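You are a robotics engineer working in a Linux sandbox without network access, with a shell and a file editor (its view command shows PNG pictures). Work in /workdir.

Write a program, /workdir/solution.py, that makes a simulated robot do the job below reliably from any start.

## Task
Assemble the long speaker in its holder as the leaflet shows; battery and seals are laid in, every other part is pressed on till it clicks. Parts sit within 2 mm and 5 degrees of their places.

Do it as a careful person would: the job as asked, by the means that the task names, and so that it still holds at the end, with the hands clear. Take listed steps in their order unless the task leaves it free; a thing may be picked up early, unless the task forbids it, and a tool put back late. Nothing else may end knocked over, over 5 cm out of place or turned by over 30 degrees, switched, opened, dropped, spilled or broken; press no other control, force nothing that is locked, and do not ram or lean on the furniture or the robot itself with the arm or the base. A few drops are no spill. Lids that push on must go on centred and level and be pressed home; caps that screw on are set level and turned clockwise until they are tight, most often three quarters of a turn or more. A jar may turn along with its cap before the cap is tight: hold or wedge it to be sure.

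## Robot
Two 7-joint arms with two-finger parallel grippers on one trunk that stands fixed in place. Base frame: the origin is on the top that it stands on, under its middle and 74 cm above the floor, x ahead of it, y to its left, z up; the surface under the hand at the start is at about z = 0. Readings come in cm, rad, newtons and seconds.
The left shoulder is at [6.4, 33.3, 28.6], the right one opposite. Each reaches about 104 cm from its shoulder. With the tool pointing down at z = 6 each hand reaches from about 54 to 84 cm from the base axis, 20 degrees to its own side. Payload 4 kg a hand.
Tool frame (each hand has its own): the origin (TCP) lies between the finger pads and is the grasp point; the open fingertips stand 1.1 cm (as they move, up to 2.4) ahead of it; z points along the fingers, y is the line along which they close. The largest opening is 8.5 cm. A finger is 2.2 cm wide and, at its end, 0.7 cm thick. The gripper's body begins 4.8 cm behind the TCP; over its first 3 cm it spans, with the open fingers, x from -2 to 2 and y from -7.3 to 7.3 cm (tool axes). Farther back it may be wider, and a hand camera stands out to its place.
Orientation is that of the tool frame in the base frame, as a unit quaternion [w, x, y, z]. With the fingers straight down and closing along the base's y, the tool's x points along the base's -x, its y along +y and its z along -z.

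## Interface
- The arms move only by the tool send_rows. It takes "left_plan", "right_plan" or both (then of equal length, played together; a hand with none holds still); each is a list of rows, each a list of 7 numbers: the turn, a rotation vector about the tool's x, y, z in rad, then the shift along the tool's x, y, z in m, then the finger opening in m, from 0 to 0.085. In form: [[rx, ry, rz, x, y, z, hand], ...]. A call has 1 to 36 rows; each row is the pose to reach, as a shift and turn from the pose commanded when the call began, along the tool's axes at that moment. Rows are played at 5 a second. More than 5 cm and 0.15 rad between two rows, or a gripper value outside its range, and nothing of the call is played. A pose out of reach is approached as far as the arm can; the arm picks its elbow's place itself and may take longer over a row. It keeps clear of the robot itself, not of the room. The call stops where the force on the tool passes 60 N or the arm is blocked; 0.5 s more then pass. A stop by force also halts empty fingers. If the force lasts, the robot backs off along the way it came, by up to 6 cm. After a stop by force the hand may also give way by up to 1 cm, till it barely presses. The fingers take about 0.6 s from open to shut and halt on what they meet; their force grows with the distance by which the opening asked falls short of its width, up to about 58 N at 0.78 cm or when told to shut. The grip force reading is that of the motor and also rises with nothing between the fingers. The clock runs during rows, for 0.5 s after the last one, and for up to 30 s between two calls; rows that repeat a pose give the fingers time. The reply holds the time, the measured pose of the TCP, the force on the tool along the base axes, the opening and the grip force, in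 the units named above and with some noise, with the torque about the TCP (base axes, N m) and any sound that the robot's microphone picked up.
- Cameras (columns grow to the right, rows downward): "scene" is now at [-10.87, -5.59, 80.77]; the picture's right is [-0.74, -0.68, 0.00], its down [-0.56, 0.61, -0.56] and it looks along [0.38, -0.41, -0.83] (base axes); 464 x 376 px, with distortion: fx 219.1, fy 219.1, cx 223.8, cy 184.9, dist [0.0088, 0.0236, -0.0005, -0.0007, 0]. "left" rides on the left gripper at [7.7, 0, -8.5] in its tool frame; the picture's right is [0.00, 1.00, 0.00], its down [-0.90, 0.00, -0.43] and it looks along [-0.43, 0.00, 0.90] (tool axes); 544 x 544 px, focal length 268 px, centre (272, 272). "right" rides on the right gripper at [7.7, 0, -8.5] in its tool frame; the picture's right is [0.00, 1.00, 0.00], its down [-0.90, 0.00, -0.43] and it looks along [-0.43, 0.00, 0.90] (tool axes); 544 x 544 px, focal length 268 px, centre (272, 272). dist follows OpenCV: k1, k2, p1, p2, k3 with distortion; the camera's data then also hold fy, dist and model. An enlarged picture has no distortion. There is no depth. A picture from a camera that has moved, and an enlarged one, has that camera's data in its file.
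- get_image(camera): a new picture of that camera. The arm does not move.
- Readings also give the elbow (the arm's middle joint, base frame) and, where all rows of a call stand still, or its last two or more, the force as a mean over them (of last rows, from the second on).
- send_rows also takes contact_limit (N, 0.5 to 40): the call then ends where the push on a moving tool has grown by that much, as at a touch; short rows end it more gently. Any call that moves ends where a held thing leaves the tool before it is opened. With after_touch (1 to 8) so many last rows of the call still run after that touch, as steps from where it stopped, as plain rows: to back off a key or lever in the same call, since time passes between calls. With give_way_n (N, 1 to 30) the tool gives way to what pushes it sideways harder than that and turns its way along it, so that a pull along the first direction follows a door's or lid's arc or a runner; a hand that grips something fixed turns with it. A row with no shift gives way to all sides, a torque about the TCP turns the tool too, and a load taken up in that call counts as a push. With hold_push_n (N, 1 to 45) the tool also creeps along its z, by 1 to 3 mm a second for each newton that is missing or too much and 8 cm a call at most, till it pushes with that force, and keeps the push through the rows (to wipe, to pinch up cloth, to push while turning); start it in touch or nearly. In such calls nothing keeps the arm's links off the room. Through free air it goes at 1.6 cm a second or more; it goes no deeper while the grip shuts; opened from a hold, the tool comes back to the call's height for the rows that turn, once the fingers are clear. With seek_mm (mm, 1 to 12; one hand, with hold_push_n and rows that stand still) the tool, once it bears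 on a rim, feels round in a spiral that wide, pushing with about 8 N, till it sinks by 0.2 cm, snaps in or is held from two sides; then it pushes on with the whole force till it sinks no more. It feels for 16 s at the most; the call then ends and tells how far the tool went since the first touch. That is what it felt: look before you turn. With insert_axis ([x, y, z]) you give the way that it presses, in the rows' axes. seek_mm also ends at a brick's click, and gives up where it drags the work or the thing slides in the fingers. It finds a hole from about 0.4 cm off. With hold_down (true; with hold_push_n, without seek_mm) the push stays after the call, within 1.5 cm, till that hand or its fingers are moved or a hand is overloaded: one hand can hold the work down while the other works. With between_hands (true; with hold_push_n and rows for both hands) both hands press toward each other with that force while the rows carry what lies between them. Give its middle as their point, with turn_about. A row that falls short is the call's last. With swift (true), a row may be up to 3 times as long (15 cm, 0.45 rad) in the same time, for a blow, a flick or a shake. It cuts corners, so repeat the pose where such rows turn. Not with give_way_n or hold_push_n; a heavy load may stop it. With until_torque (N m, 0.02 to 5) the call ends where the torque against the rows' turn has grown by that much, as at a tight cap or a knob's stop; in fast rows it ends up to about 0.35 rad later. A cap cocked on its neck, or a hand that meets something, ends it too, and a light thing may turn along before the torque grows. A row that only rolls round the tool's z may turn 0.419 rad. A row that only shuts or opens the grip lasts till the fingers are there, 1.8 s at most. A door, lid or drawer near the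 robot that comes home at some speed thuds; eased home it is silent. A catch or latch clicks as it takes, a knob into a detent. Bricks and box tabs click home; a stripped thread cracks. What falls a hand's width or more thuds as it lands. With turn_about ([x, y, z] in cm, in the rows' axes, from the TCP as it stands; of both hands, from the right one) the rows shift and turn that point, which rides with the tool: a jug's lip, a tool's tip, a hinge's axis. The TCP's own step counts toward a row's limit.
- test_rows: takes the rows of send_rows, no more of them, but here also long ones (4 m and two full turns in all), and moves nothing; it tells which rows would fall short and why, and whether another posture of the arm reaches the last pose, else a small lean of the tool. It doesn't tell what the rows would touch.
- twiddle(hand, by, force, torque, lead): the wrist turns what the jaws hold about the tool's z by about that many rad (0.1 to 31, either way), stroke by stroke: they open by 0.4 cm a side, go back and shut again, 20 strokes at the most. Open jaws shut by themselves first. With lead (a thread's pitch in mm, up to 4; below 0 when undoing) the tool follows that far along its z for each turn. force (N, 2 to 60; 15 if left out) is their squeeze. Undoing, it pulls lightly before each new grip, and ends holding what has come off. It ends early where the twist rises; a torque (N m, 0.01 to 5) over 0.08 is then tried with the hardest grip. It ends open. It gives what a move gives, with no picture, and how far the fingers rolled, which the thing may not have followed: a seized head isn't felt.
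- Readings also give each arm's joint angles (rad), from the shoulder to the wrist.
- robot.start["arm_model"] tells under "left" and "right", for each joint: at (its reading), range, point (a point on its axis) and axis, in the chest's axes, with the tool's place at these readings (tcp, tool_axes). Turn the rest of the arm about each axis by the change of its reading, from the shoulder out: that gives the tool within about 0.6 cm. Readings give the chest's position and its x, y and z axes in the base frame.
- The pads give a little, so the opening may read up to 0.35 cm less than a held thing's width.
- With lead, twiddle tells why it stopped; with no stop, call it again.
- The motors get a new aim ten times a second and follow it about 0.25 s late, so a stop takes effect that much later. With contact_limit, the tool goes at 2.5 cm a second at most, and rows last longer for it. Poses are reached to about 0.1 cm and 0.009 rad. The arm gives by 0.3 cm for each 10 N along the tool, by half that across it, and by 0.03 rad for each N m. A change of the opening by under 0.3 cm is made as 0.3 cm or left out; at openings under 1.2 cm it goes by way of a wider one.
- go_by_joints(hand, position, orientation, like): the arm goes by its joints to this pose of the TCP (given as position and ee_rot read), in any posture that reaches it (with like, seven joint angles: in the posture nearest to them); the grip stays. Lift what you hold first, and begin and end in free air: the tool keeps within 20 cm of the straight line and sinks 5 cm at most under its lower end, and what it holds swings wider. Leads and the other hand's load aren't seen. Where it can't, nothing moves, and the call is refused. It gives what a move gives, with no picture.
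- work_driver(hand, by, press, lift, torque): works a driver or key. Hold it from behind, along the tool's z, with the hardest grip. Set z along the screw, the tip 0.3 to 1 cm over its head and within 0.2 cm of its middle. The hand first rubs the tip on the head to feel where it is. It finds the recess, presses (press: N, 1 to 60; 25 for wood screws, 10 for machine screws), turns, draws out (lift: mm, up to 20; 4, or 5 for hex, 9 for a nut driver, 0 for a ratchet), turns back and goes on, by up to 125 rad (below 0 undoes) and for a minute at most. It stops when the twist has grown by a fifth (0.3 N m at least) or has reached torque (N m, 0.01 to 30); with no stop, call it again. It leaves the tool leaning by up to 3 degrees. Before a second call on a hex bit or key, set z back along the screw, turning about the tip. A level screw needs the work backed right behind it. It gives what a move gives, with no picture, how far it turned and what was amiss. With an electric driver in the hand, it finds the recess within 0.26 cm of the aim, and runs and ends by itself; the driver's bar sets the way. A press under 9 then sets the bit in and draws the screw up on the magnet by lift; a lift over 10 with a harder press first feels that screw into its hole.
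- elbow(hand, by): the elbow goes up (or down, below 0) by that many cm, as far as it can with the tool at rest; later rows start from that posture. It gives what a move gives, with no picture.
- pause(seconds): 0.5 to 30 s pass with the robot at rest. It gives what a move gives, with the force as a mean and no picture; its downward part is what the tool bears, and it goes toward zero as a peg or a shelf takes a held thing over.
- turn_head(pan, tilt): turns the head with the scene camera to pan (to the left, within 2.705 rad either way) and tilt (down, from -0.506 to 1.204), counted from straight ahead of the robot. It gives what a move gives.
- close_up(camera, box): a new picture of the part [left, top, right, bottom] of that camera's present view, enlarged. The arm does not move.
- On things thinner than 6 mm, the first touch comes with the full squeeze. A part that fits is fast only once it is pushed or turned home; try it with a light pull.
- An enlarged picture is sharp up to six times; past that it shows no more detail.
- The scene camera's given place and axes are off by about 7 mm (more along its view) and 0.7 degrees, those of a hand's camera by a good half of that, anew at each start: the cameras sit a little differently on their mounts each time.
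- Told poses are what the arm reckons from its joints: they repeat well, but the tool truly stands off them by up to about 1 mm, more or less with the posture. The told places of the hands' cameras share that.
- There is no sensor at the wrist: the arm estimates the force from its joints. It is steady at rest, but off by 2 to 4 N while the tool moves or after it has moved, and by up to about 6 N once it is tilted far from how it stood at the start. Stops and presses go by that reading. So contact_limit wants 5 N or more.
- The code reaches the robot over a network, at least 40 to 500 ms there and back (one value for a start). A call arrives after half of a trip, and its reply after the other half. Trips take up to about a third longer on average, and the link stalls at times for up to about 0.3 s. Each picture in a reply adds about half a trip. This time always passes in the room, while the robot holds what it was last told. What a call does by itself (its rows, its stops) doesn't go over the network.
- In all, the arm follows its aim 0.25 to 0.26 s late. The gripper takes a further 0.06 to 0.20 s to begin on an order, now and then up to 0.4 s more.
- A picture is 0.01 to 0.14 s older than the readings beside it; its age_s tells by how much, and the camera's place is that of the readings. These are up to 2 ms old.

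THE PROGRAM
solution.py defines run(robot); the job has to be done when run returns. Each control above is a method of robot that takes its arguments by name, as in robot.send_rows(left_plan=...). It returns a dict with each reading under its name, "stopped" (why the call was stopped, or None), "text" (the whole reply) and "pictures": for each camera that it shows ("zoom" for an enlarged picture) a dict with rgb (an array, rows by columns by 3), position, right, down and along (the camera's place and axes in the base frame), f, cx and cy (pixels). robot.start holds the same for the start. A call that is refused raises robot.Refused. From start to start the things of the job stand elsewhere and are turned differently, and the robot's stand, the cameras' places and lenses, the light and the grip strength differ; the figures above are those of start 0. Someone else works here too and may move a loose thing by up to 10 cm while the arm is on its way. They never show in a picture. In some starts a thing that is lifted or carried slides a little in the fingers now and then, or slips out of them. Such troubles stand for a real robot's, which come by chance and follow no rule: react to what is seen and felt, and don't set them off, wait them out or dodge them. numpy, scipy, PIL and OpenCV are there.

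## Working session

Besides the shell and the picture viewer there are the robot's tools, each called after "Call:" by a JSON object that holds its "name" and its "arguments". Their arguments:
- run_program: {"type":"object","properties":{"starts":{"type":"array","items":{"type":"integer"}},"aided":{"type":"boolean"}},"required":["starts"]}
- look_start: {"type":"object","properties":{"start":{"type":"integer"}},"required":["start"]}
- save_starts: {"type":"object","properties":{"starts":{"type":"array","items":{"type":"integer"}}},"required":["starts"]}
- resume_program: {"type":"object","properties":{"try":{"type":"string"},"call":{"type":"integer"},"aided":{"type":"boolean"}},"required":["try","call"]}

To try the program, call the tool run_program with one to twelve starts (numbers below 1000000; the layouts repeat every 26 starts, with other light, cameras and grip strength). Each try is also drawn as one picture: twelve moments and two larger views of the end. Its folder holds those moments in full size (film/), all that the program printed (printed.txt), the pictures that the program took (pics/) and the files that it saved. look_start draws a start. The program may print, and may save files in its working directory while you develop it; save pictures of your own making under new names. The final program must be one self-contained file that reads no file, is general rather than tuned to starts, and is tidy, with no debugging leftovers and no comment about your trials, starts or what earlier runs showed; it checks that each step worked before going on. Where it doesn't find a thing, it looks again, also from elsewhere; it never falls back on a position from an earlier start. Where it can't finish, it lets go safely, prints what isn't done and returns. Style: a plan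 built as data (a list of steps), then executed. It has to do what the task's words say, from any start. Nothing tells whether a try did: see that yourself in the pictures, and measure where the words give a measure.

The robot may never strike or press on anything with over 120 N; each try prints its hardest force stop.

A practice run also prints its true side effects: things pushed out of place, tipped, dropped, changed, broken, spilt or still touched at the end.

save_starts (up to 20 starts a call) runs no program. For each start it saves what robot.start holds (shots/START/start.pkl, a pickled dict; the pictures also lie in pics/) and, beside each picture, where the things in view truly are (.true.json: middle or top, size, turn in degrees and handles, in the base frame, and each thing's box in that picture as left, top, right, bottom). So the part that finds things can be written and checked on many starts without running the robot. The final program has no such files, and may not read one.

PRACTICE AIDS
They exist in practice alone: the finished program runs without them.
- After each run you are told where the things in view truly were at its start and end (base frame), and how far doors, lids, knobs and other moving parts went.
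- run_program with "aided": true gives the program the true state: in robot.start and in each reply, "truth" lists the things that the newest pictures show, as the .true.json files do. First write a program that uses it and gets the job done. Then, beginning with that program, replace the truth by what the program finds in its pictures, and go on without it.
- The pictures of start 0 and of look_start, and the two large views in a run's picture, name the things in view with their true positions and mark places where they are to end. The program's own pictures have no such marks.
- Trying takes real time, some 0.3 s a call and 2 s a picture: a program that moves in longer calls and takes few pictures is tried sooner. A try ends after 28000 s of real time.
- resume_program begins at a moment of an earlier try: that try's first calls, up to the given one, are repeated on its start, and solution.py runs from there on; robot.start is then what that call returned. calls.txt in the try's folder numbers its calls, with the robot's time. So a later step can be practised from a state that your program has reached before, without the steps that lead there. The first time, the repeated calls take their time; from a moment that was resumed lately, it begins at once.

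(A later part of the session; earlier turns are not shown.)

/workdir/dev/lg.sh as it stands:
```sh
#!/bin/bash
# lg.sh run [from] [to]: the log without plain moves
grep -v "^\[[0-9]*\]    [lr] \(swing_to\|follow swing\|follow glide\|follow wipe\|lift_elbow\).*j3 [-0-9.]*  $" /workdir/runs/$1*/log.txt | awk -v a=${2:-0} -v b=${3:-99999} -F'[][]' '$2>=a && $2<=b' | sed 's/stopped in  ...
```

```bash
cd /workdir
for s in 36 37 38; do echo == $s; grep -B1 -A1 "left the tool\|not between\|slid" runs/044_start$s/log.txt | grep -v "RECOVER\|^--" | sed 's/stopped in row/row/; s/  */ /g' | cut -c1-150; done
```

```text
== 36
[112] r set_opening take [ 28.84 -23.79 3.74] F [ 0. -3. 9.] w 0.81 g 0.0 t 236.3 j3 -0.05 
[112] TROUBLE it is not between the fingers
[180] FIND 051_sight_held_board match 0.52 [-0.044 0.02 -0.397 0.002 0.021 0.001] at [ 28.83 -44.59 5.42] -90
[180] TROUBLE it has slid in the fingers
[308] r press press [ 28.98 -40.35 7.56] F [-1. 2. 22.] w 3.74 g 7.1 t 724.0 j3 0.03 snap 
[309] r press press [ 28.87 -40.34 7.58] F [-0. 1. 0.] w 3.89 g 0.1 t 725.1 j3 0.03 row 2 (right hand): the held thing left the tool
[310] r follow press_home [ 28.85 -40.33 8.65] F [ 2. 1. -1.] w 3.89 g 0.0 t 726.6 j3 0.04 
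[321] r follow take [ 52.24 -67.2 3.88] F [-0. 2. 0.] w 0.59 g 58.2 t 774.0 j3 -0.05 
[322] r follow glide [ 44.83 -56.8 5.49] F [-0. -0. 0.] w 0.0 g 48.3 t 777.8 j3 0.20 row 12 (right hand): the held thing left the tool
[322] TROUBLE it is not between the fingers
[464] r follow take [ 15.62 -54.69 5.64] F [-1. 1. -2.] w 4.37 g 22.1 t 1147.0 j3 0.00 
[465] r follow glide [ 17.52 -52.99 8.32] F [-0. 0. 0.] w 3.89 g 0.1 t 1149.0 j3 0.01 row 5 (right hand): the held thing left the tool
[465] TROUBLE it is not between the fingers
[517] r follow take [ 24.59 -60.67 4.94] F [-0. -2. -2.] w 2.18 g 28.5 t 1274.2 j3 -0.04 
[518] r follow glide [ 26.05 -52.61 11.01] F [-1. 3. -0.] w 1.78 g 0.1 t 1277.5 j3 0.04 row 12 (right hand): the held thing left the tool
[518] TROUBLE it is not between the fingers
== 37
[68] r follow take [ 21.11 -52.17 3.52] F [-1. -2. 2.] w 2.13 g 0.1 t 152.5 j3 -0.05 
[69] r set_opening take [ 21.16 -52.18 3.82] F [-1. -1. 2.] w 0.84 g 0.0 t 154.5 j3 -0.04 row 2 (right hand): the held thing left the tool
[69] TROUBLE it is not between the fingers
[95] r press press [ 29.39 -36.53 5.49] F [ 0. -2. -1.] w 0.84 g 0.0 t 228.3 j3 -0.19 row 2 (right hand): the force on the tool passed its limit at 63
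[95] TROUBLE it is not between the fingers
== 38
[90] r follow lower [ 28.94 -36.33 7.65] F [ 0. -0. -0.] w 1.4 g 20.3 t 165.8 j3 0.19 
[91] r follow lower [ 28.97 -36.34 7.44] F [ 0. -0. -1.] w 0.84 g 0.0 t 166.5 j3 0.18 row 2 (right hand): the held thing left the tool
[91] TROUBLE it is not between the fingers
[144] l set_opening take [ 29.08 -35.3 6.68] F [-1. -0. 2.] w 0.0 g 34.4 t 313.0 j3 -0.06 
[144] TROUBLE it is not between the fingers
[175] r set_opening take [ 29.14 -35.31 6.41] F [ 0. -1. 0.] w 0.0 g 33.0 t 400.6 j3 -0.19 
[175] TROUBLE it is not between the fingers
[198] FIND 073_sight_held_clip1 match 0.64 [ 0.181 0.039 0.013 -0.001 0.005 -0.003] at [ 28.48 -37.59 2.81] -143
[198] TROUBLE it has slid in the fingers
```

```bash
cd /workdir && dev/lg.sh 044_start34 30 98 | cut -c1-150 | head -70
```

```text
[31] LOCATE 019_inspect_battery match 0.85 [ 0.059 0.143 -0.031 -0. -0.001 0. ] at [ 9.01 5.21 -0.03] -56
[32] r follow take [9.14 5.32 4.15] F [-1. 2. -1.] w 7.13 g 0.1 t 73.5 j3 0.04 
[33] r follow take [9.12 5.24 2.78] F [ 0. -0. -0.] w 7.13 g 0.1 t 75.3 j3 0.03 
[34] r set_opening take [9.13 5.26 2.81] F [ 0. -0. 0.] w 6.39 g 27.0 t 77.0 j3 0.03 
[35] FIT sight_held match 0.78 [ 0.013 0.024 -0.021 -0.001 0.001 0. ]
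[35] FIND 020_sight_held_battery match 0.78 [ 0.013 0.016 -0.025 -0.008 0.002 -0. ] at [ 9.03 5.21 -0.03] -56
[36] r follow take [9.15 5.29 4.32] F [ 2. -1. -2.] w 6.39 g 26.9 t 79.4 j3 0.03 
[36] LAY_DOWN [ 38.8 -38. 0. ] tilt 0
[42] r follow lay_down [ 38.81 -37.85 3.74] F [3. 0. 2.] w 6.39 g 26.8 t 96.1 j3 -0.00 
[43] r follow lay_down [ 38.87 -37.82 2.78] F [2. 0. 1.] w 6.39 g 26.4 t 99.0 j3 -0.03 TOUCH
[44] r set_opening lay_down [ 38.87 -37.81 2.77] F [2. 0. 1.] w 7.41 g 0.0 t 100.4 j3 -0.03 
[45] r follow lay_down [ 38.84 -37.85 7.32] F [ 2. 0. -0.] w 7.41 g 0.1 t 102.2 j3 0.06 
[45] INSPECT battery [ 38.9 -37.9 0. ] right lean 0 flip False grip 0 w 2.2
[49] LOCATE 021_inspect_battery match 0.80 [ 0.03 -0.054 0.015 0. 0.003 -0.001] at [ 38.84 -37.89 0.02] -180
[50] r follow take [ 36.08 -37.88 4.54] F [ 1. -0. -0.] w 2.91 g 0.0 t 113.7 j3 -0.01 
[51] r follow take [ 36.13 -37.93 3.25] F [1. 0. 1.] w 2.91 g 0.1 t 115.5 j3 -0.02 
[52] r set_opening take [ 36.13 -37.93 3.25] F [1. 0. 1.] w 2.2 g 32.6 t 117.1 j3 -0.02 
[53] FIT sight_held match 0.75 [-0.023 0.039 0.007 0. 0.006 0.003]
[53] FIND 022_sight_held_battery match 0.75 [-0.032 0.038 0.018 -0. 0.01 0.006] at [ 38.88 -37.93 0.02] -179
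[54] r follow take [ 36.14 -37.95 4.8 ] F [ 1. -1. 0.] w 2.2 g 32.6 t 119.4 j3 -0.02 
[58] FIT sight_held match 0.75 [-0.03 0.027 0.006 -0.003 -0.002 0.002]
[58] FIND 023_sight_held_battery match 0.74 [-0.039 0.029 0.021 -0.001 0.001 0.004] at [18.73 -5.04 5.77] -90
[59] FIND 024_sight_shell_shell match 0.71 [ 0.022 0.201 -0.054 -0. -0. -0.001] at [ 18.94 -10.09 -0.05] -90
[59] LOWER [18.91 -7.85 4.39]
[60] r follow lower [18.93 -7.85 9.04] F [3. 2. 1.] w 2.2 g 31.9 t 132.6 j3 0.39 
[61] r follow lower [18.89 -7.92 6.51] F [2. 0. 0.] w 2.2 g 32.5 t 134.4 j3 0.31 
[62] r follow lower [18.9 -7.87 4.45] F [0. 2. 0.] w 2.2 g 33.2 t 138.7 j3 0.23 TOUCH
[63] r set_opening let_go [18.9 -7.87 4.44] F [1. 2. 0.] w 2.29 g 0.0 t 140.4 j3 0.23 
[64] r follow let_go [18.94 -9.21 4.54] F [0. 7. 2.] w 2.29 g 0.0 t 142.8 j3 0.22 
[65] r set_opening let_go [18.96 -9.75 4.49] F [2. 0. 0.] w 1.61 g 0.0 t 144.3 j3 0.22 
[66] r follow let_go [18.93 -9.76 8.49] F [ 2. 0. -0.] w 1.61 g 0.1 t 146.8 j3 0.38 
[70] r follow press_home [18.94 -5.05 6.37] F [ 3. -2. -0.] w 0.0 g 46.4 t 157.8 j3 0.02 
[71] r follow press_home [18.93 -5.06 5.19] F [ 1. -1. 1.] w 0.0 g 46.6 t 160.8 j3 0.01 TOUCH
[72] r press press [18.93 -5.05 5.18] F [ 2. -3. 9.] w 0.0 g 48.8 t 162.1 j3 0.01 
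[73] r press press [18.94 -5.06 5.17] F [ 1. -2. 14.] w 0.0 g 49.0 t 163.2 j3 0.01 
[74] r press press [18.93 -5.05 5.19] F [ 2. -2. 2.] w 0.0 g 46.5 t 164.5 j3 0.00 
[75] r follow press_home [18.92 -5.06 6.18] F [ 1. -0. -1.] w 0.0 g 46.3 t 165.7 j3 0.01 
[76] r follow press_home [18.94 -5.09 9.79] F [ 3. -0. 0.] w 0.0 g 46.2 t 167.3 j3 0.01 
[77] r set_opening sight_seat [18.93 -5.11 9.7 ] F [3. 0. 1.] w 8.53 g 0.0 t 169.1 j3 0.01 
[78] FIND 025_sight_shell_shell match 0.78 [-0.006 0.097 -0.087 -0. 0.001 -0.002] at [ 18.83 -10.06 -0.09] -90
[79] FIND 026_sight_seat_battery match 0.77 [ 0.04 -0.029 -0.002 -0.011 -0.003 0.018] at [18.79 -5.1 1.11] -89
[79] SEAT aside inf above inf
[79] TROUBLE it is not at its seat
[79] RECOVER 
[80] r set_opening free_hand [18.9 -5.11 9.67] F [3. 0. 1.] w 8.53 g 0.1 t 172.1 j3 0.01 
[81] r follow free_hand [18.91 -5.1 14.23] F [ 2. 0. -1.] w 8.53 g 0.1 t 174.7 j3 0.01 
[82] r set_opening sight_seat [18.92 -5.09 14.2 ] F [ 2. 0. -1.] w 8.53 g 0.1 t 175.9 j3 0.01 
[83] FIND 027_sight_shell_shell match 0.81 [-0.003 0.079 -0.051 -0. 0. -0.001] at [ 18.81 -10.06 -0.05] -90
[84] FIND 028_sight_seat_battery match 0.74 [ 0.034 0.026 -0.006 0.038 0.002 0.016] at [18.83 -5.1 1.14] -89
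[84] SEAT aside inf above inf
[90] ROUND 029_round right [16. -8. 38.]
[90] seen battery 0.86@18.8,-5.0,1.2 0.46@18.8,-5.7,1.2 0.27@18.9,-6.6,1.6
[90] seen battery1 0.64@18.8,-4.8,1.1 0.42@18.9,-5.8,1.4 0.29@19.0,-21.3,0.9
[91] zoom battery 0.80@18.8,-5.0,1.1 0.41@18.8,-5.7,1.3 0.29@18.7,-4.7,0.0 0.18@18.7,-5.7,0.0
[91] zoom battery1 0.43@18.8,-5.0,1.4 0.38@18.7,-4.9,0.0 0.30@18.6,-3.4,-0.0 0.27@18.7,-5.5,0.0
[91] IDENT 030_identify_battery match 0.80 at [18.8 -4.97 1.06] 91 tilt 3
[91] INSTALL battery
[91] TROUBLE no hand can take it from where it lies
[91] RECOVER 
[92] r set_opening free_hand [15.79 -7.85 37.99] F [ 2. -1. 0.] w 8.53 g 0.1 t 203.9 j3 0.02 
[93] r follow free_hand [15.8 -7.92 42.55] F [0. 0. 1.] w 8.53 g 0.0 t 206.5 j3 0.03 
[98] ROUND 031_round right [16. -8. 38.]
[98] INSTALL battery
[98] TROUBLE no hand can take it from where it lies
```

```bash
cd /workdir && wc -l src/*.py && ls runs | tail -20
```

```text
  242 src/a_geom.py
  246 src/b_models.py
  176 src/c_vision.py
  216 src/d_arms.py
  233 src/e_room.py
  110 src/f_survey.py
  139 src/g_scene.py
  461 src/h_job.py
 1823 total
034_start26
035_start27
035_start28
036_start28
037_start29
037_start30
037_start31
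037_start32
038_start31
039_start31
040_start31
041_start29
042_start29
043_start32
044_start33
044_start34
044_start35
044_start36
044_start37
044_start38
```

```bash
cd /workdir && cat src/h_job.py
```

```text
# ---------------------------------------------------------------- doing the job

ATTEMPTS = 10
LOOKS = 6


class Search:
    """Tells where the way into a seat most likely is, given the places where the part caught."""

    def __init__(self, free_along):
        self.spots = np.stack(np.meshgrid(*[np.linspace(-0.4, 0.4, 81)] * 2), axis=-1).reshape(-1, 2)
        self.odds = np.exp(-(self.spots ** 2).sum(1) / (2 * 0.1 ** 2))
        self.window = np.array([np.inf if free_along else 0.055, 0.055])
        self.hops_left = 12 if free_along else 30

    def next_after(self, missed):
        self.hops_left -= 1
        if self.hops_left < 0:
            raise Trouble("it does not go in")
        self.odds *= 1 - 0.95 * np.exp(-(((self.spots - missed) / self.window) ** 4).sum(1))
        return self.spots[self.odds.argmax()]


def wiping_path(centre, radius):
    """Tool poses that sweep the corners of the shut fingertips round a circle, each no lower than at the centre."""
    corners = np.array([(1.1 * x, 0.72 * y, tip_ahead(0)) for x in BOTH for y in BOTH]) @ centre[:3, :3].T
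    path = []
    for angle in np.linspace(0, 4 * np.pi, 33):
        places = np.outer(np.arange(0, 2, 0.02), turn("z", angle)[:, 0]) - corners.mean(0) * (1, 1, 0)
        radii = np.linalg.norm((places[:, None] + corners)[..., :2], axis=2)
        last = (radii.max(1) < min(1.4 + 0.15 * angle, radius)).sum()
        outer = radii[last] > min(1.5, radii[last].max() - 0.3)
        path.append(shifted(centre, places[last] + (corners[:, 2].min() - corners[outer, 2].min()) * UP))
    return path


class Job:
    def __init__(self, robot):
        self.scene = Scene()
        self.hands = {side: Hand(robot, side) for side in SHOULDER}
        self.hand = None
        self.hold, self.failed_holds = None, []
        self.spots, self.unseen = None, None
        self.shell = None

    # -- moving about

    def travel(self, hand, goal):
        """Takes the hand to the goal: an empty one high and by the joints, a full one along a low line."""
        balls, things = gripper_balls(round(hand.width, 1)), self.scene.obstacles(hand.part)
        if hand.part:
            balls = np.vstack([balls, placed(hand.held, balls_of(hand.part.kind.shape))])
        floor = 26 if self.scene.shell is None else 2.5 if hand.part else 10
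        far = np.abs(joints_for(hand.side, goal) - hand.joints).max() > 0.35
        moves = (self.swing, self.glide) if far and not hand.part else (self.glide, self.swing)
        if not any(move(hand, goal, balls, things, floor) for move in moves):
            raise Trouble(f"there is no way for the {hand.side} hand")

    @staticmethod
    def glide(hand, goal, balls, things, floor):
        way = route(hand, goal, balls, things, min(floor, max(bottom(tool, balls) for tool in (hand.pose, goal))))
        stops = [way[0], *way, way[-1], goal] if way else []
        for first in range(0, len(stops), 12):
            hand.lift_elbow()
            hand.go(*stops[first:first + 12], stride=1.5 if hand.part else 3.0)
        return bool(way)

    @staticmethod
    def swing(hand, goal, balls, things, floor):
        start, way = swing_route(hand, goal, balls, things, floor)
        if way and (start[2, 3] > hand.pose[2, 3] or not hand.part and abs(hand.opening - hand.width) > 0.3):
            hand.go(start)
        arrived = bool(way) and all(map(hand.swing_to, way))
        if arrived:
            hand.go(goal)
        return arrived

    def park(self, hand):
        """Folds the arm up, turned away from the other one as far as the room allows."""
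        outward = np.sign(SHOULDER[hand.side][1])
        for swing in outward * np.arange(1.3, -0.3, -0.15):
            tool = pose(SHOULDER[hand.side] + turn("z", swing) @ (27, 0, 10), turn("z", swing + np.pi) @ DOWN)
            if room_for(hand.side, tool, gripper_balls(WIDE_OPEN), self.scene.things()) >= 3:
                return self.travel(hand, tool)

    def bring(self, side, opening, goal):
        """Brings the empty hand of that side to the goal, with the other one out of its way."""
        hand = self.hands[side]
        if self.hand is not hand:
            self.park(self.hands["left" if side == "right" else "right"])
            self.hand = hand
        if hand.mount_error is None:
            hand.calibrate()
        hand.opening = opening
        self.travel(hand, goal)
        return hand

    # -- finding things

    def find_workplace(self):
        """Finds the shell in its holder and the leaflet behind it, then the parts."""
        scene = self.scene
        for side, tool in FIRST_OUTLOOKS:
            overview = self.bring(side, WIDE_OPEN, tool).look_round()
            view, spots = overview.among(scene.things()), lattice(range(6, 61, 3), range(-75, 46, 3), 0)
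            for seen in sightings(view, SHELL_IN_HOLDER, 2, spots[view.shows(spots)])[:2]:
                if self.confirm_workplace(view, seen.frame):
                    self.spots = scene.table_spots()
                    self.unseen = np.ones(len(self.spots))
                    return self.take_stock(overview)
        raise Trouble("the holder and the leaflet are not to be seen")

    def confirm_workplace(self, overview, frame):
        scene = self.scene
        view = self.hand.look_at(SHELL_IN_HOLDER, frame, 1, scene.things())
        holder = find([view], SHELL_IN_HOLDER, frame, (0.3, 0.3, 0.03, 0.002, 0.002, 0.02))
        ways_round = [on_table(holder.frame) @ flat_pose(0, 0, 0, yaw) for yaw in (0, np.pi)]
        bench = max(ways_round, key=lambda way: way[0, 1])
        foot = bench @ pose((0, 23, 0))
        leaflet = find([overview], LEAFLET, leaflet_frame(foot), (3, 1.5, 0.01, 0.002, 0.002, 0.05), foot, 0.3)
        if min(holder.match, leaflet.match) < 0.5:
            return False
        view = view.among([(Shape(9.0, SHELL.blocks[0]), bench)])
        scene.shell = max(ways_round, key=lambda way: fit([view], FITTINGS, way, (0.1, 0.1, 0.03, 0, 0, 0.005)).match)
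        scene.bench = bench
        scene.furniture += [(SURROUNDINGS, bench), (LEAFLET, leaflet.frame)]
        return True

    def survey(self, kinds, fallen=None):
        """Looks over the table from one place after another till no part of these kinds is missing."""
        for look in range(LOOKS):
            if (look or not fallen) and not any(map(self.scene.missing, kinds)):
                return
            things, balls = self.scene.things(), gripper_balls(WIDE_OPEN)
            free = [(side, tool) for side, tool in outlooks()
                    if reaches(side, tool) and room_for(side, tool, balls, things) >= 3]
            worth = [in_sight(tool, self.spots, things) @ self.unseen * (1 if side == self.hand.side else 0.7)
                     for side, tool in free]
            side, tool = free[np.argmax(worth)]
            self.take_stock(self.bring(side, WIDE_OPEN, tool).look_round(), fallen)

    def search_round(self, place, kind):
        """Forgets what is lost, and looks for a part of that kind however it lies, first near the place."""
        scene = self.scene
        scene.loose = [part for part in scene.loose if not part.lost]
        self.spots = np.vstack([scene.table_spots(), scene.shell_spots()])
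        self.unseen = 0.03 + np.exp(-(np.linalg.norm(self.spots[:, :2] - place[:2], axis=1) / 12) ** 2)
        self.survey([kind], kind)

    def take_stock(self, overview, fallen=None):
        """Forgets the parts that are gone from the view, and adds the missing ones that it shows."""
        scene = self.scene
        for part in [part for part in scene.loose if not scene.over_shell(part.frame)]:
            view = overview.among(scene.things(part))
            if view.shows(carry(part.frame, part.kind.shape.corners)).all() and locate(view, part.kind, part.frame).match < 0.3:
                scene.loose.remove(part)
        for kind in filter(scene.missing, KINDS):
            view = overview.among(scene.things())
            lies, spots = lies_of(kind) if kind is fallen else [kind], self.spots[view.shows(self.spots + 0.5 * UP)]
            spots = spots if kind is fallen else spots[spots[:, 2] == 0]
            seen = [found for lie in lies for found in sightings(view, lie.shape, lie.turns, spots)[:4]]
            self.confirm_parts(lies, [found for found in seen if found.match > 0.3 and not scene.taken(kind, found.frame)])
        self.unseen *= 1 - 0.9 * in_sight(self.hand.pose, self.spots, scene.things())

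    def confirm_parts(self, lies, seen):
        """Takes an enlarged look at each of the likeliest sightings, and keeps the best ones as parts."""
        scene, kind, looks = self.scene, lies[0], []
        while seen and len(looks) < 6 and scene.missing(kind):
            frame = max(seen, key=lambda found: found.match).frame
            seen = [found for found in seen if gap(found.frame, frame) > 1.5]
            view = self.hand.look_at(kind.shape, frame, 1.5, scene.things())
            looks.append(identify(view, lies, scene.spots_at(frame)))
            least = 0.65 if seen and len(looks) < 6 else 0.42
            for found, lie in sorted(looks, key=lambda look: -look[0].match):
                if found.match > least and scene.missing(kind) and not scene.taken(kind, found.frame):
                    scene.loose.append(Part(lie, scene.settled(found.frame), doubtful=len(lies) > 1 or found.match < 0.6))

    def sight_shell(self, step, things):
        """Finds the shell's frame near the step's seat, as the working hand sees it."""
        scene = self.scene
        view = self.hand.look_at(SHELL, scene.shell, 0, things)
        leeway = 0.12, 0.12, 0.05, 0.002, 0.002, 0.005
        found = find([view], assembly(scene.done), scene.shell, leeway, scene.shell @ pose(step.seat))
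        if found.match < 0.4:
            raise Trouble("the shell is not to be seen")
        self.shell = found.frame

    def sight_seat(self, step):
        """The frame of a part that lies at the step's seat, and how far it is aside and above; none where none does."""
        scene, shape = self.scene, step.kind.shape
        self.hand.set_opening(WIDE_OPEN)
        self.sight_shell(step, [(shape, scene.shell @ pose(step.seat))] if shape.radius < 6 else [])
        seat = self.shell @ pose(step.seat)
        view = self.hand.look_at(shape, seat, 0.8, [(assembly(scene.done), scene.shell)])
        found = find([view], shape, seat, (0.15, 0.15, 0.15, 0.05, 0.05, 0.03 * (step.kind.turns != ROUND)))
        if found.match < 0.45 or not colours_fit(view, shape, found.frame):
            return None, np.inf, np.inf
        errors = carry(inverse(seat) @ found.frame, shape.corners * (0.8, 0.8, 0)) - shape.corners * (0.8, 0.8, 0)
        return found.frame, np.linalg.norm(errors[:, :2], axis=1).max(), errors[:, 2].max()

    # -- choosing holds

    def ranked(self, kind, grips, strain_of):
        """The feasible holds with their costs, the cheapest first."""
        costs = {hold: hold.cost + strain_of(hold)[0] + 1.5 * (hold.side != self.hand.side)
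                 + 3 * sum(map(hold.resembles, self.failed_holds)) for hold in holds_of(kind, tuple(grips))}
        return {hold: costs[hold] for hold in sorted(costs, key=costs.get) if costs[hold] < np.inf}

    def ways_to_seat(self, step, part, picking):
        """Ways (cost, part, hold, spot) to pick an upright part: for its seat at once, or to regrip it at a spot."""
        scene = self.scene
        seating = self.ranked(step.kind, [grip for grip in step.kind.grips if grip.seats],
                              lambda hold: scene.seat_strain(hold, step, part))
        ways = [(seating[hold] + picking[hold], part, hold, None) for hold in seating if hold in picking]
        pairs = [(picking[first] + 2 * seating[second] + REGRIP_COST, first, second)
                 for first in list(picking)[:3] for second in list(seating)[:2]]
        for cost, first, second in sorted(pairs, key=lambda pair: pair[0]):
            if all(cost < way[0] for way in ways) and (spot := scene.spot_for(part, first, second)) is not None:
                ways.append((cost, part, first, spot))
        return ways

    def ways_to_right(self, part, picking):
        """A way to pick a toppled part: to turn it towards upright, or to lay it where that can be done."""
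        least = min(picking.values(), default=0)
        turning = ((hold, righted(part.kind, hold)) for hold in picking if picking[hold] < least + 12)
        choices = [(hold, None, landing) for hold, landing in islice((pair for pair in turning if pair[1] is not None), 3)]
        choices += [(hold, Hold(hold.side, part.kind.grips[0], True, -0.35), np.eye(4)) for hold in list(picking)[:3]]
        for hold, second, landing in choices:
            if (spot := self.scene.spot_for(part, hold, second, landing)) is not None:
                return [(picking[hold] + 3 * REGRIP_COST, part, hold, spot)]
        return []

    def choose(self, step):
        """The handiest part for the step, the hold to pick it with, and where to lay it first if that is needed."""
        scene, ways, parts = self.scene, [], self.scene.parts(step.kind)
        for part in [part for part in parts if scene.over_shell(part.frame)] or parts:
            picking = self.ranked(part.kind, part.kind.grips, lambda hold: scene.pick_strain(hold, part))
            ways += self.ways_to_right(part, picking) if part.kind.righting else self.ways_to_seat(step, part, picking)
        if not ways:
            raise Trouble("no hand can take it from where it lies" if parts else "it is not to be found")
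        return min(ways, key=lambda way: way[0])[1:]

    # -- handling parts

    def inspect(self, part, hold):
        """Brings the hand over the part and looks at it; tells whether it lies as the hold needs it to."""
        scene, kind = self.scene, part.kind
        self.hold, expected = hold, scene.pick_strain(hold, part)[1]
        hand = self.bring(hold.side, min(hold.grip.width + 2.5, WIDE_OPEN), shifted(expected @ hold.tool, HOVER * UP))
        view = hand.look_at(kind.shape, expected, 1.0, scene.things(part))
        found = locate(view, kind, expected)
        other, lie = identify(view, lies_of(kind), scene.spots_at(expected)) if part.doubtful else (found, kind)
        if max(found.match, other.match) < 0.4:
            scene.decoys += [part.frame] * part.doubtful
            scene.loose.remove(part)
            raise Trouble("it is no longer where it was")
        as_expected = other.match < found.match + 0.04
        part.kind, part.frame = (kind, scene.settled(found.frame)) if as_expected else (lie, scene.settled(other.frame))
        part.doubtful = False
        return as_expected and scene.pick_strain(hold, part, [part.frame], 0.06)[0] < np.inf

    def take(self, part, hold):
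        """Picks up the part that the hand is over."""
        hand, grip, tool = self.hand, hold.grip, part.frame @ hold.tool
        hand.opening = grip.width + APPROACH
        hand.go(shifted(tool, (part.kind.shape.high[2] - grip.low + 0.5) * UP), contact_limit=15)
        if hand.follow([tool, tool], 0.4, contact_limit=10) and hand.pose[2, 3] > tool[2, 3] + 0.2:
            raise Trouble("the fingers meet something")
        hand.set_opening(grip.width - grip.squeeze)
        hand.part, hand.held = part, inverse(hand.pose) @ part.frame
        hand.feel_part()
        self.sight_held((0.1, 0.025 + abs(hand.width - grip.width), 0.025, 0.005, 0.005, 0.02))
        hand.rise(1.5)

    def sight_held(self, leeway):
        """Finds how the part really lies in the hand."""
        hand, part, shape = self.hand, self.hand.part, self.hand.part.kind.shape
        view, pads = hand.look_at(shape, part.frame, 0.6), hand.pose @ pose((0, 0, tip_ahead(hand.width) - 0.3))
        steady = fit([view], shape, part.frame, leeway, pads)
        moved = find([view], shape, part.frame, (0.25, 0.05, 0.25, 0.01, 0.08, 0.02), pads)
        slid = moved.match > steady.match + 0.1 and view.apart(shape, steady.frame, moved.frame) > 0.12
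        part.frame = moved.frame if slid else steady.frame
        hand.held = inverse(hand.pose) @ part.frame
        if slid or steady.match < 0.28:
            raise Trouble("it has slid in the fingers")

    def lay_down(self, spot):
        """Puts the held part on the table; how it lies is not known where it was set down leaning."""
        hand, part = self.hand, self.hand.part
        goal = spot @ inverse(hand.held)
        self.travel(hand, shifted(goal, 2.5 * UP))
        hand.go(shifted(goal, 0.9 * UP), stride=0.6, contact_limit=10)
        hand.follow([shifted(goal, -0.4 * UP)], 0.15, contact_limit=6)
        hand.part, part.frame, part.lost = None, on_table(part.frame), spot[2, 2] < 0.99
        hand.set_opening(hand.width + 1.0)
        hand.rise(HOVER)

    def fetch(self, step):
        """Takes a part for the step, upright and in a hold that can seat it."""
        for _ in range(8):
            part, hold, spot = self.choose(step)
            if self.inspect(part, hold):
                self.take(part, hold)
                if spot is None:
                    return part
                self.lay_down(spot)
                if part.lost:
                    self.search_round(spot[:3, 3], step.kind)
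        raise Trouble("no hold suits it")

    def aim_at_seat(self, step):
        """Brings the held part over its seat; gives the tool pose that seats the part."""
        hand, scene, part = self.hand, self.scene, self.hand.part
        seat = inverse(scene.shell) @ scene.seat_strain(self.hold, step, part, hand.joints[6])[1]
        height = max(assembly(scene.done).high[2] - step.seat[2], 0) + 1.0
        self.travel(hand, shifted(scene.shell @ seat, height * UP) @ inverse(hand.held))
        self.sight_held((0.05, 0.03, 0.03, 0.01, 0.03, 0.02))
        self.sight_shell(step, [(part.kind.shape, part.frame)])
        return self.shell @ seat @ inverse(hand.held)

    def lower(self, step, goal):
        """Lowers the held part to its seat, feeling for the way in where it catches."""
        hand, axes = self.hand, self.scene.shell[:3, :2]
        search, hop = Search(step.free_along), np.zeros(3)
        hand.go(at_height(goal, hand.pose[2, 3]), stride=1)
        hand.follow([shifted(goal, 2.2 * UP)], 0.8, contact_limit=8)
        while True:
            hand.follow([shifted(goal, hop - 0.25 * UP)], 0.15, contact_limit=6)
            caught = hand.pose[2, 3] - goal[2, 3]
            if caught < step.entry:
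                return
            while hand.pose[2, 3] - goal[2, 3] > caught - 0.15:
                missed = (hand.pose[:3, 3] - goal[:3, 3]) * (1, 1, 0)
                hand.aim = shifted(hand.aim, 0.6 * (missed - hop))
                hop = axes @ search.next_after(missed @ axes)
                over, aside = (shifted(goal, place + (caught + 0.15) * UP) for place in (missed, hop))
                hand.play([over, over, aside, aside, *[shifted(aside, -0.45 * UP)] * 2], loaded=True)

    def let_go(self):
        hand, grip = self.hand, self.hold.grip
        hand.part = None
        hand.set_opening(grip.width + grip.slack + 0.1 * (grip.slide > 0))
        if grip.slide:
            hand.follow([shifted(hand.pose, self.scene.shell[:3, 0] * grip.slide)], 0.25)
            hand.set_opening(grip.width - 0.6)
        hand.follow([shifted(hand.pose, 4 * UP)], 0.5)

    def put_in(self, step):
        """Takes a part to the step's seat and leaves it there."""
        part = self.fetch(step)
        goal = self.aim_at_seat(step)
        self.lower(step, goal)
        if step.clicks:
            self.hand.press(13, self.hand.pose[2, 3] - goal[2, 3] + 0.15)
        self.let_go()
        return part

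    def wipe(self, step, tool):
        """Sweeps the shut fingertips round just over the collar, so that a ring that has caught on it drops."""
        hand, opening = self.hand, self.hand.opening
        path = wiping_path(pose((*carry(self.shell, step.seat)[:2], tool[2, 3] + 0.24), tool[:3, :3]), step.collar + 0.17)
        hand.opening = 0.0
        hand.go(shifted(path[0], UP), stride=0.8)
        hand.follow([*path, path[0], shifted(path[0], UP)], 0.3)
        hand.opening = opening

    def press_home(self, step, part):
        """Presses the part with the fingertips: firmly where it has to click, else lightly."""
        seats, things = twins(step.kind, self.shell @ pose(step.seat)), self.scene.things(part)
        choices = self.ranked(step.kind, step.kind.presses, lambda hold: best_twin(hold, seats, hold.grip.width, things, 0.05))
        if not choices:
            raise Trouble("no hand can press it")
        hold = next(iter(choices))
        tool = best_twin(hold, seats, hold.grip.width, things, 0.05)[1] @ hold.tool
        hand = self.bring(hold.side, hold.grip.width, shifted(tool, HOVER * UP))
        if step.collar:
            self.wipe(step, tool)
        hand.go(shifted(tool, 1.2 * UP), stride=1, contact_limit=10)
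        hand.follow([shifted(tool, -0.3 * UP)], 0.15, contact_limit=6)
        hand.press(52 if step.clicks else 12, 0.8)
        hand.follow([shifted(hand.pose, UP)], 0.5)
        hand.rise(HOVER - 1)

    def sits(self, step, part):
        """Makes sure by sight that a part that is only laid in lies in its seat."""
        frame, aside, above = self.sight_seat(step)
        if frame is None:
            part.lost = True
            raise Trouble("it is not at its seat")
        part.frame = frame
        return aside < 0.2 and above < 0.22

    def clicks(self):
        return sum(hand.clicks for hand in self.hands.values())

    def install(self, step, part, clicks):
        """Puts a part in, unless one already lies at the seat, and presses till it is home."""
        part = part or self.put_in(step)
        for _ in range(3):
            if not step.clicks or self.clicks() == clicks:
                self.press_home(step, part)
            if self.clicks() > clicks if step.clicks else self.sits(step, part):
                self.scene.loose.remove(part)
                self.scene.done += (step,)
                return
        raise Trouble("it does not click" if step.clicks else "it lies askew")

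    def free_hand(self):
        """Backs the hand off, and lays down what it holds."""
        hand = self.hand
        if not hand.part:
            hand.set_opening(max(hand.opening, hand.width + 0.3))
        hand.follow([shifted(hand.pose, HOVER * UP)], 0.5, contact_limit=20)
        if hand.part:
            spot = self.scene.spot_for(hand.part, self.hold)
            if spot is None:
                raise Trouble("there is no place to lay it down")
            self.lay_down(spot)

    def recover(self, step):
        """Empties the hand and looks again round the place of the trouble; gives a part that has fallen into its seat."""
        scene, place = self.scene, self.hand.pose[:3, 3]
        self.failed_holds.append(self.hold)
        self.free_hand()
        for part in scene.loose:
            if part.lost and gap(part.frame, scene.shell @ pose(step.seat)) < 0.8:
                frame, aside, above = self.sight_seat(step)
                if frame is not None:
                    part.frame, part.lost = frame, False
                    if aside < 0.3 and above < step.entry + 0.3:
                        return part
        return self.search_round(place, step.kind)

    def perform(self, step):
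        self.failed_holds, clicks = [], self.clicks()
        for attempt in range(ATTEMPTS):
            try:
                return self.install(step, self.recover(step) if attempt else None, clicks)
            except Trouble as trouble:
                print(f"{step.name}: {trouble}")
        raise Trouble(f"the {step.name} could not be put in")


def run(robot):
    job = Job(robot)
    try:
        job.find_workplace()
        job.survey(KINDS)
        for step in PLAN:
            job.perform(step)
    except Trouble as trouble:
        print(f"Stopped: {trouble}")
    try:
        job.free_hand()
        job.park(job.hand)
    except Trouble as trouble:
        print(f"While drawing back: {trouble}")
    undone = [step.name for step in PLAN[len(job.scene.done):]]
    print(f"Not done: {', '.join(undone)}." if undone else "The speaker is assembled.")
```

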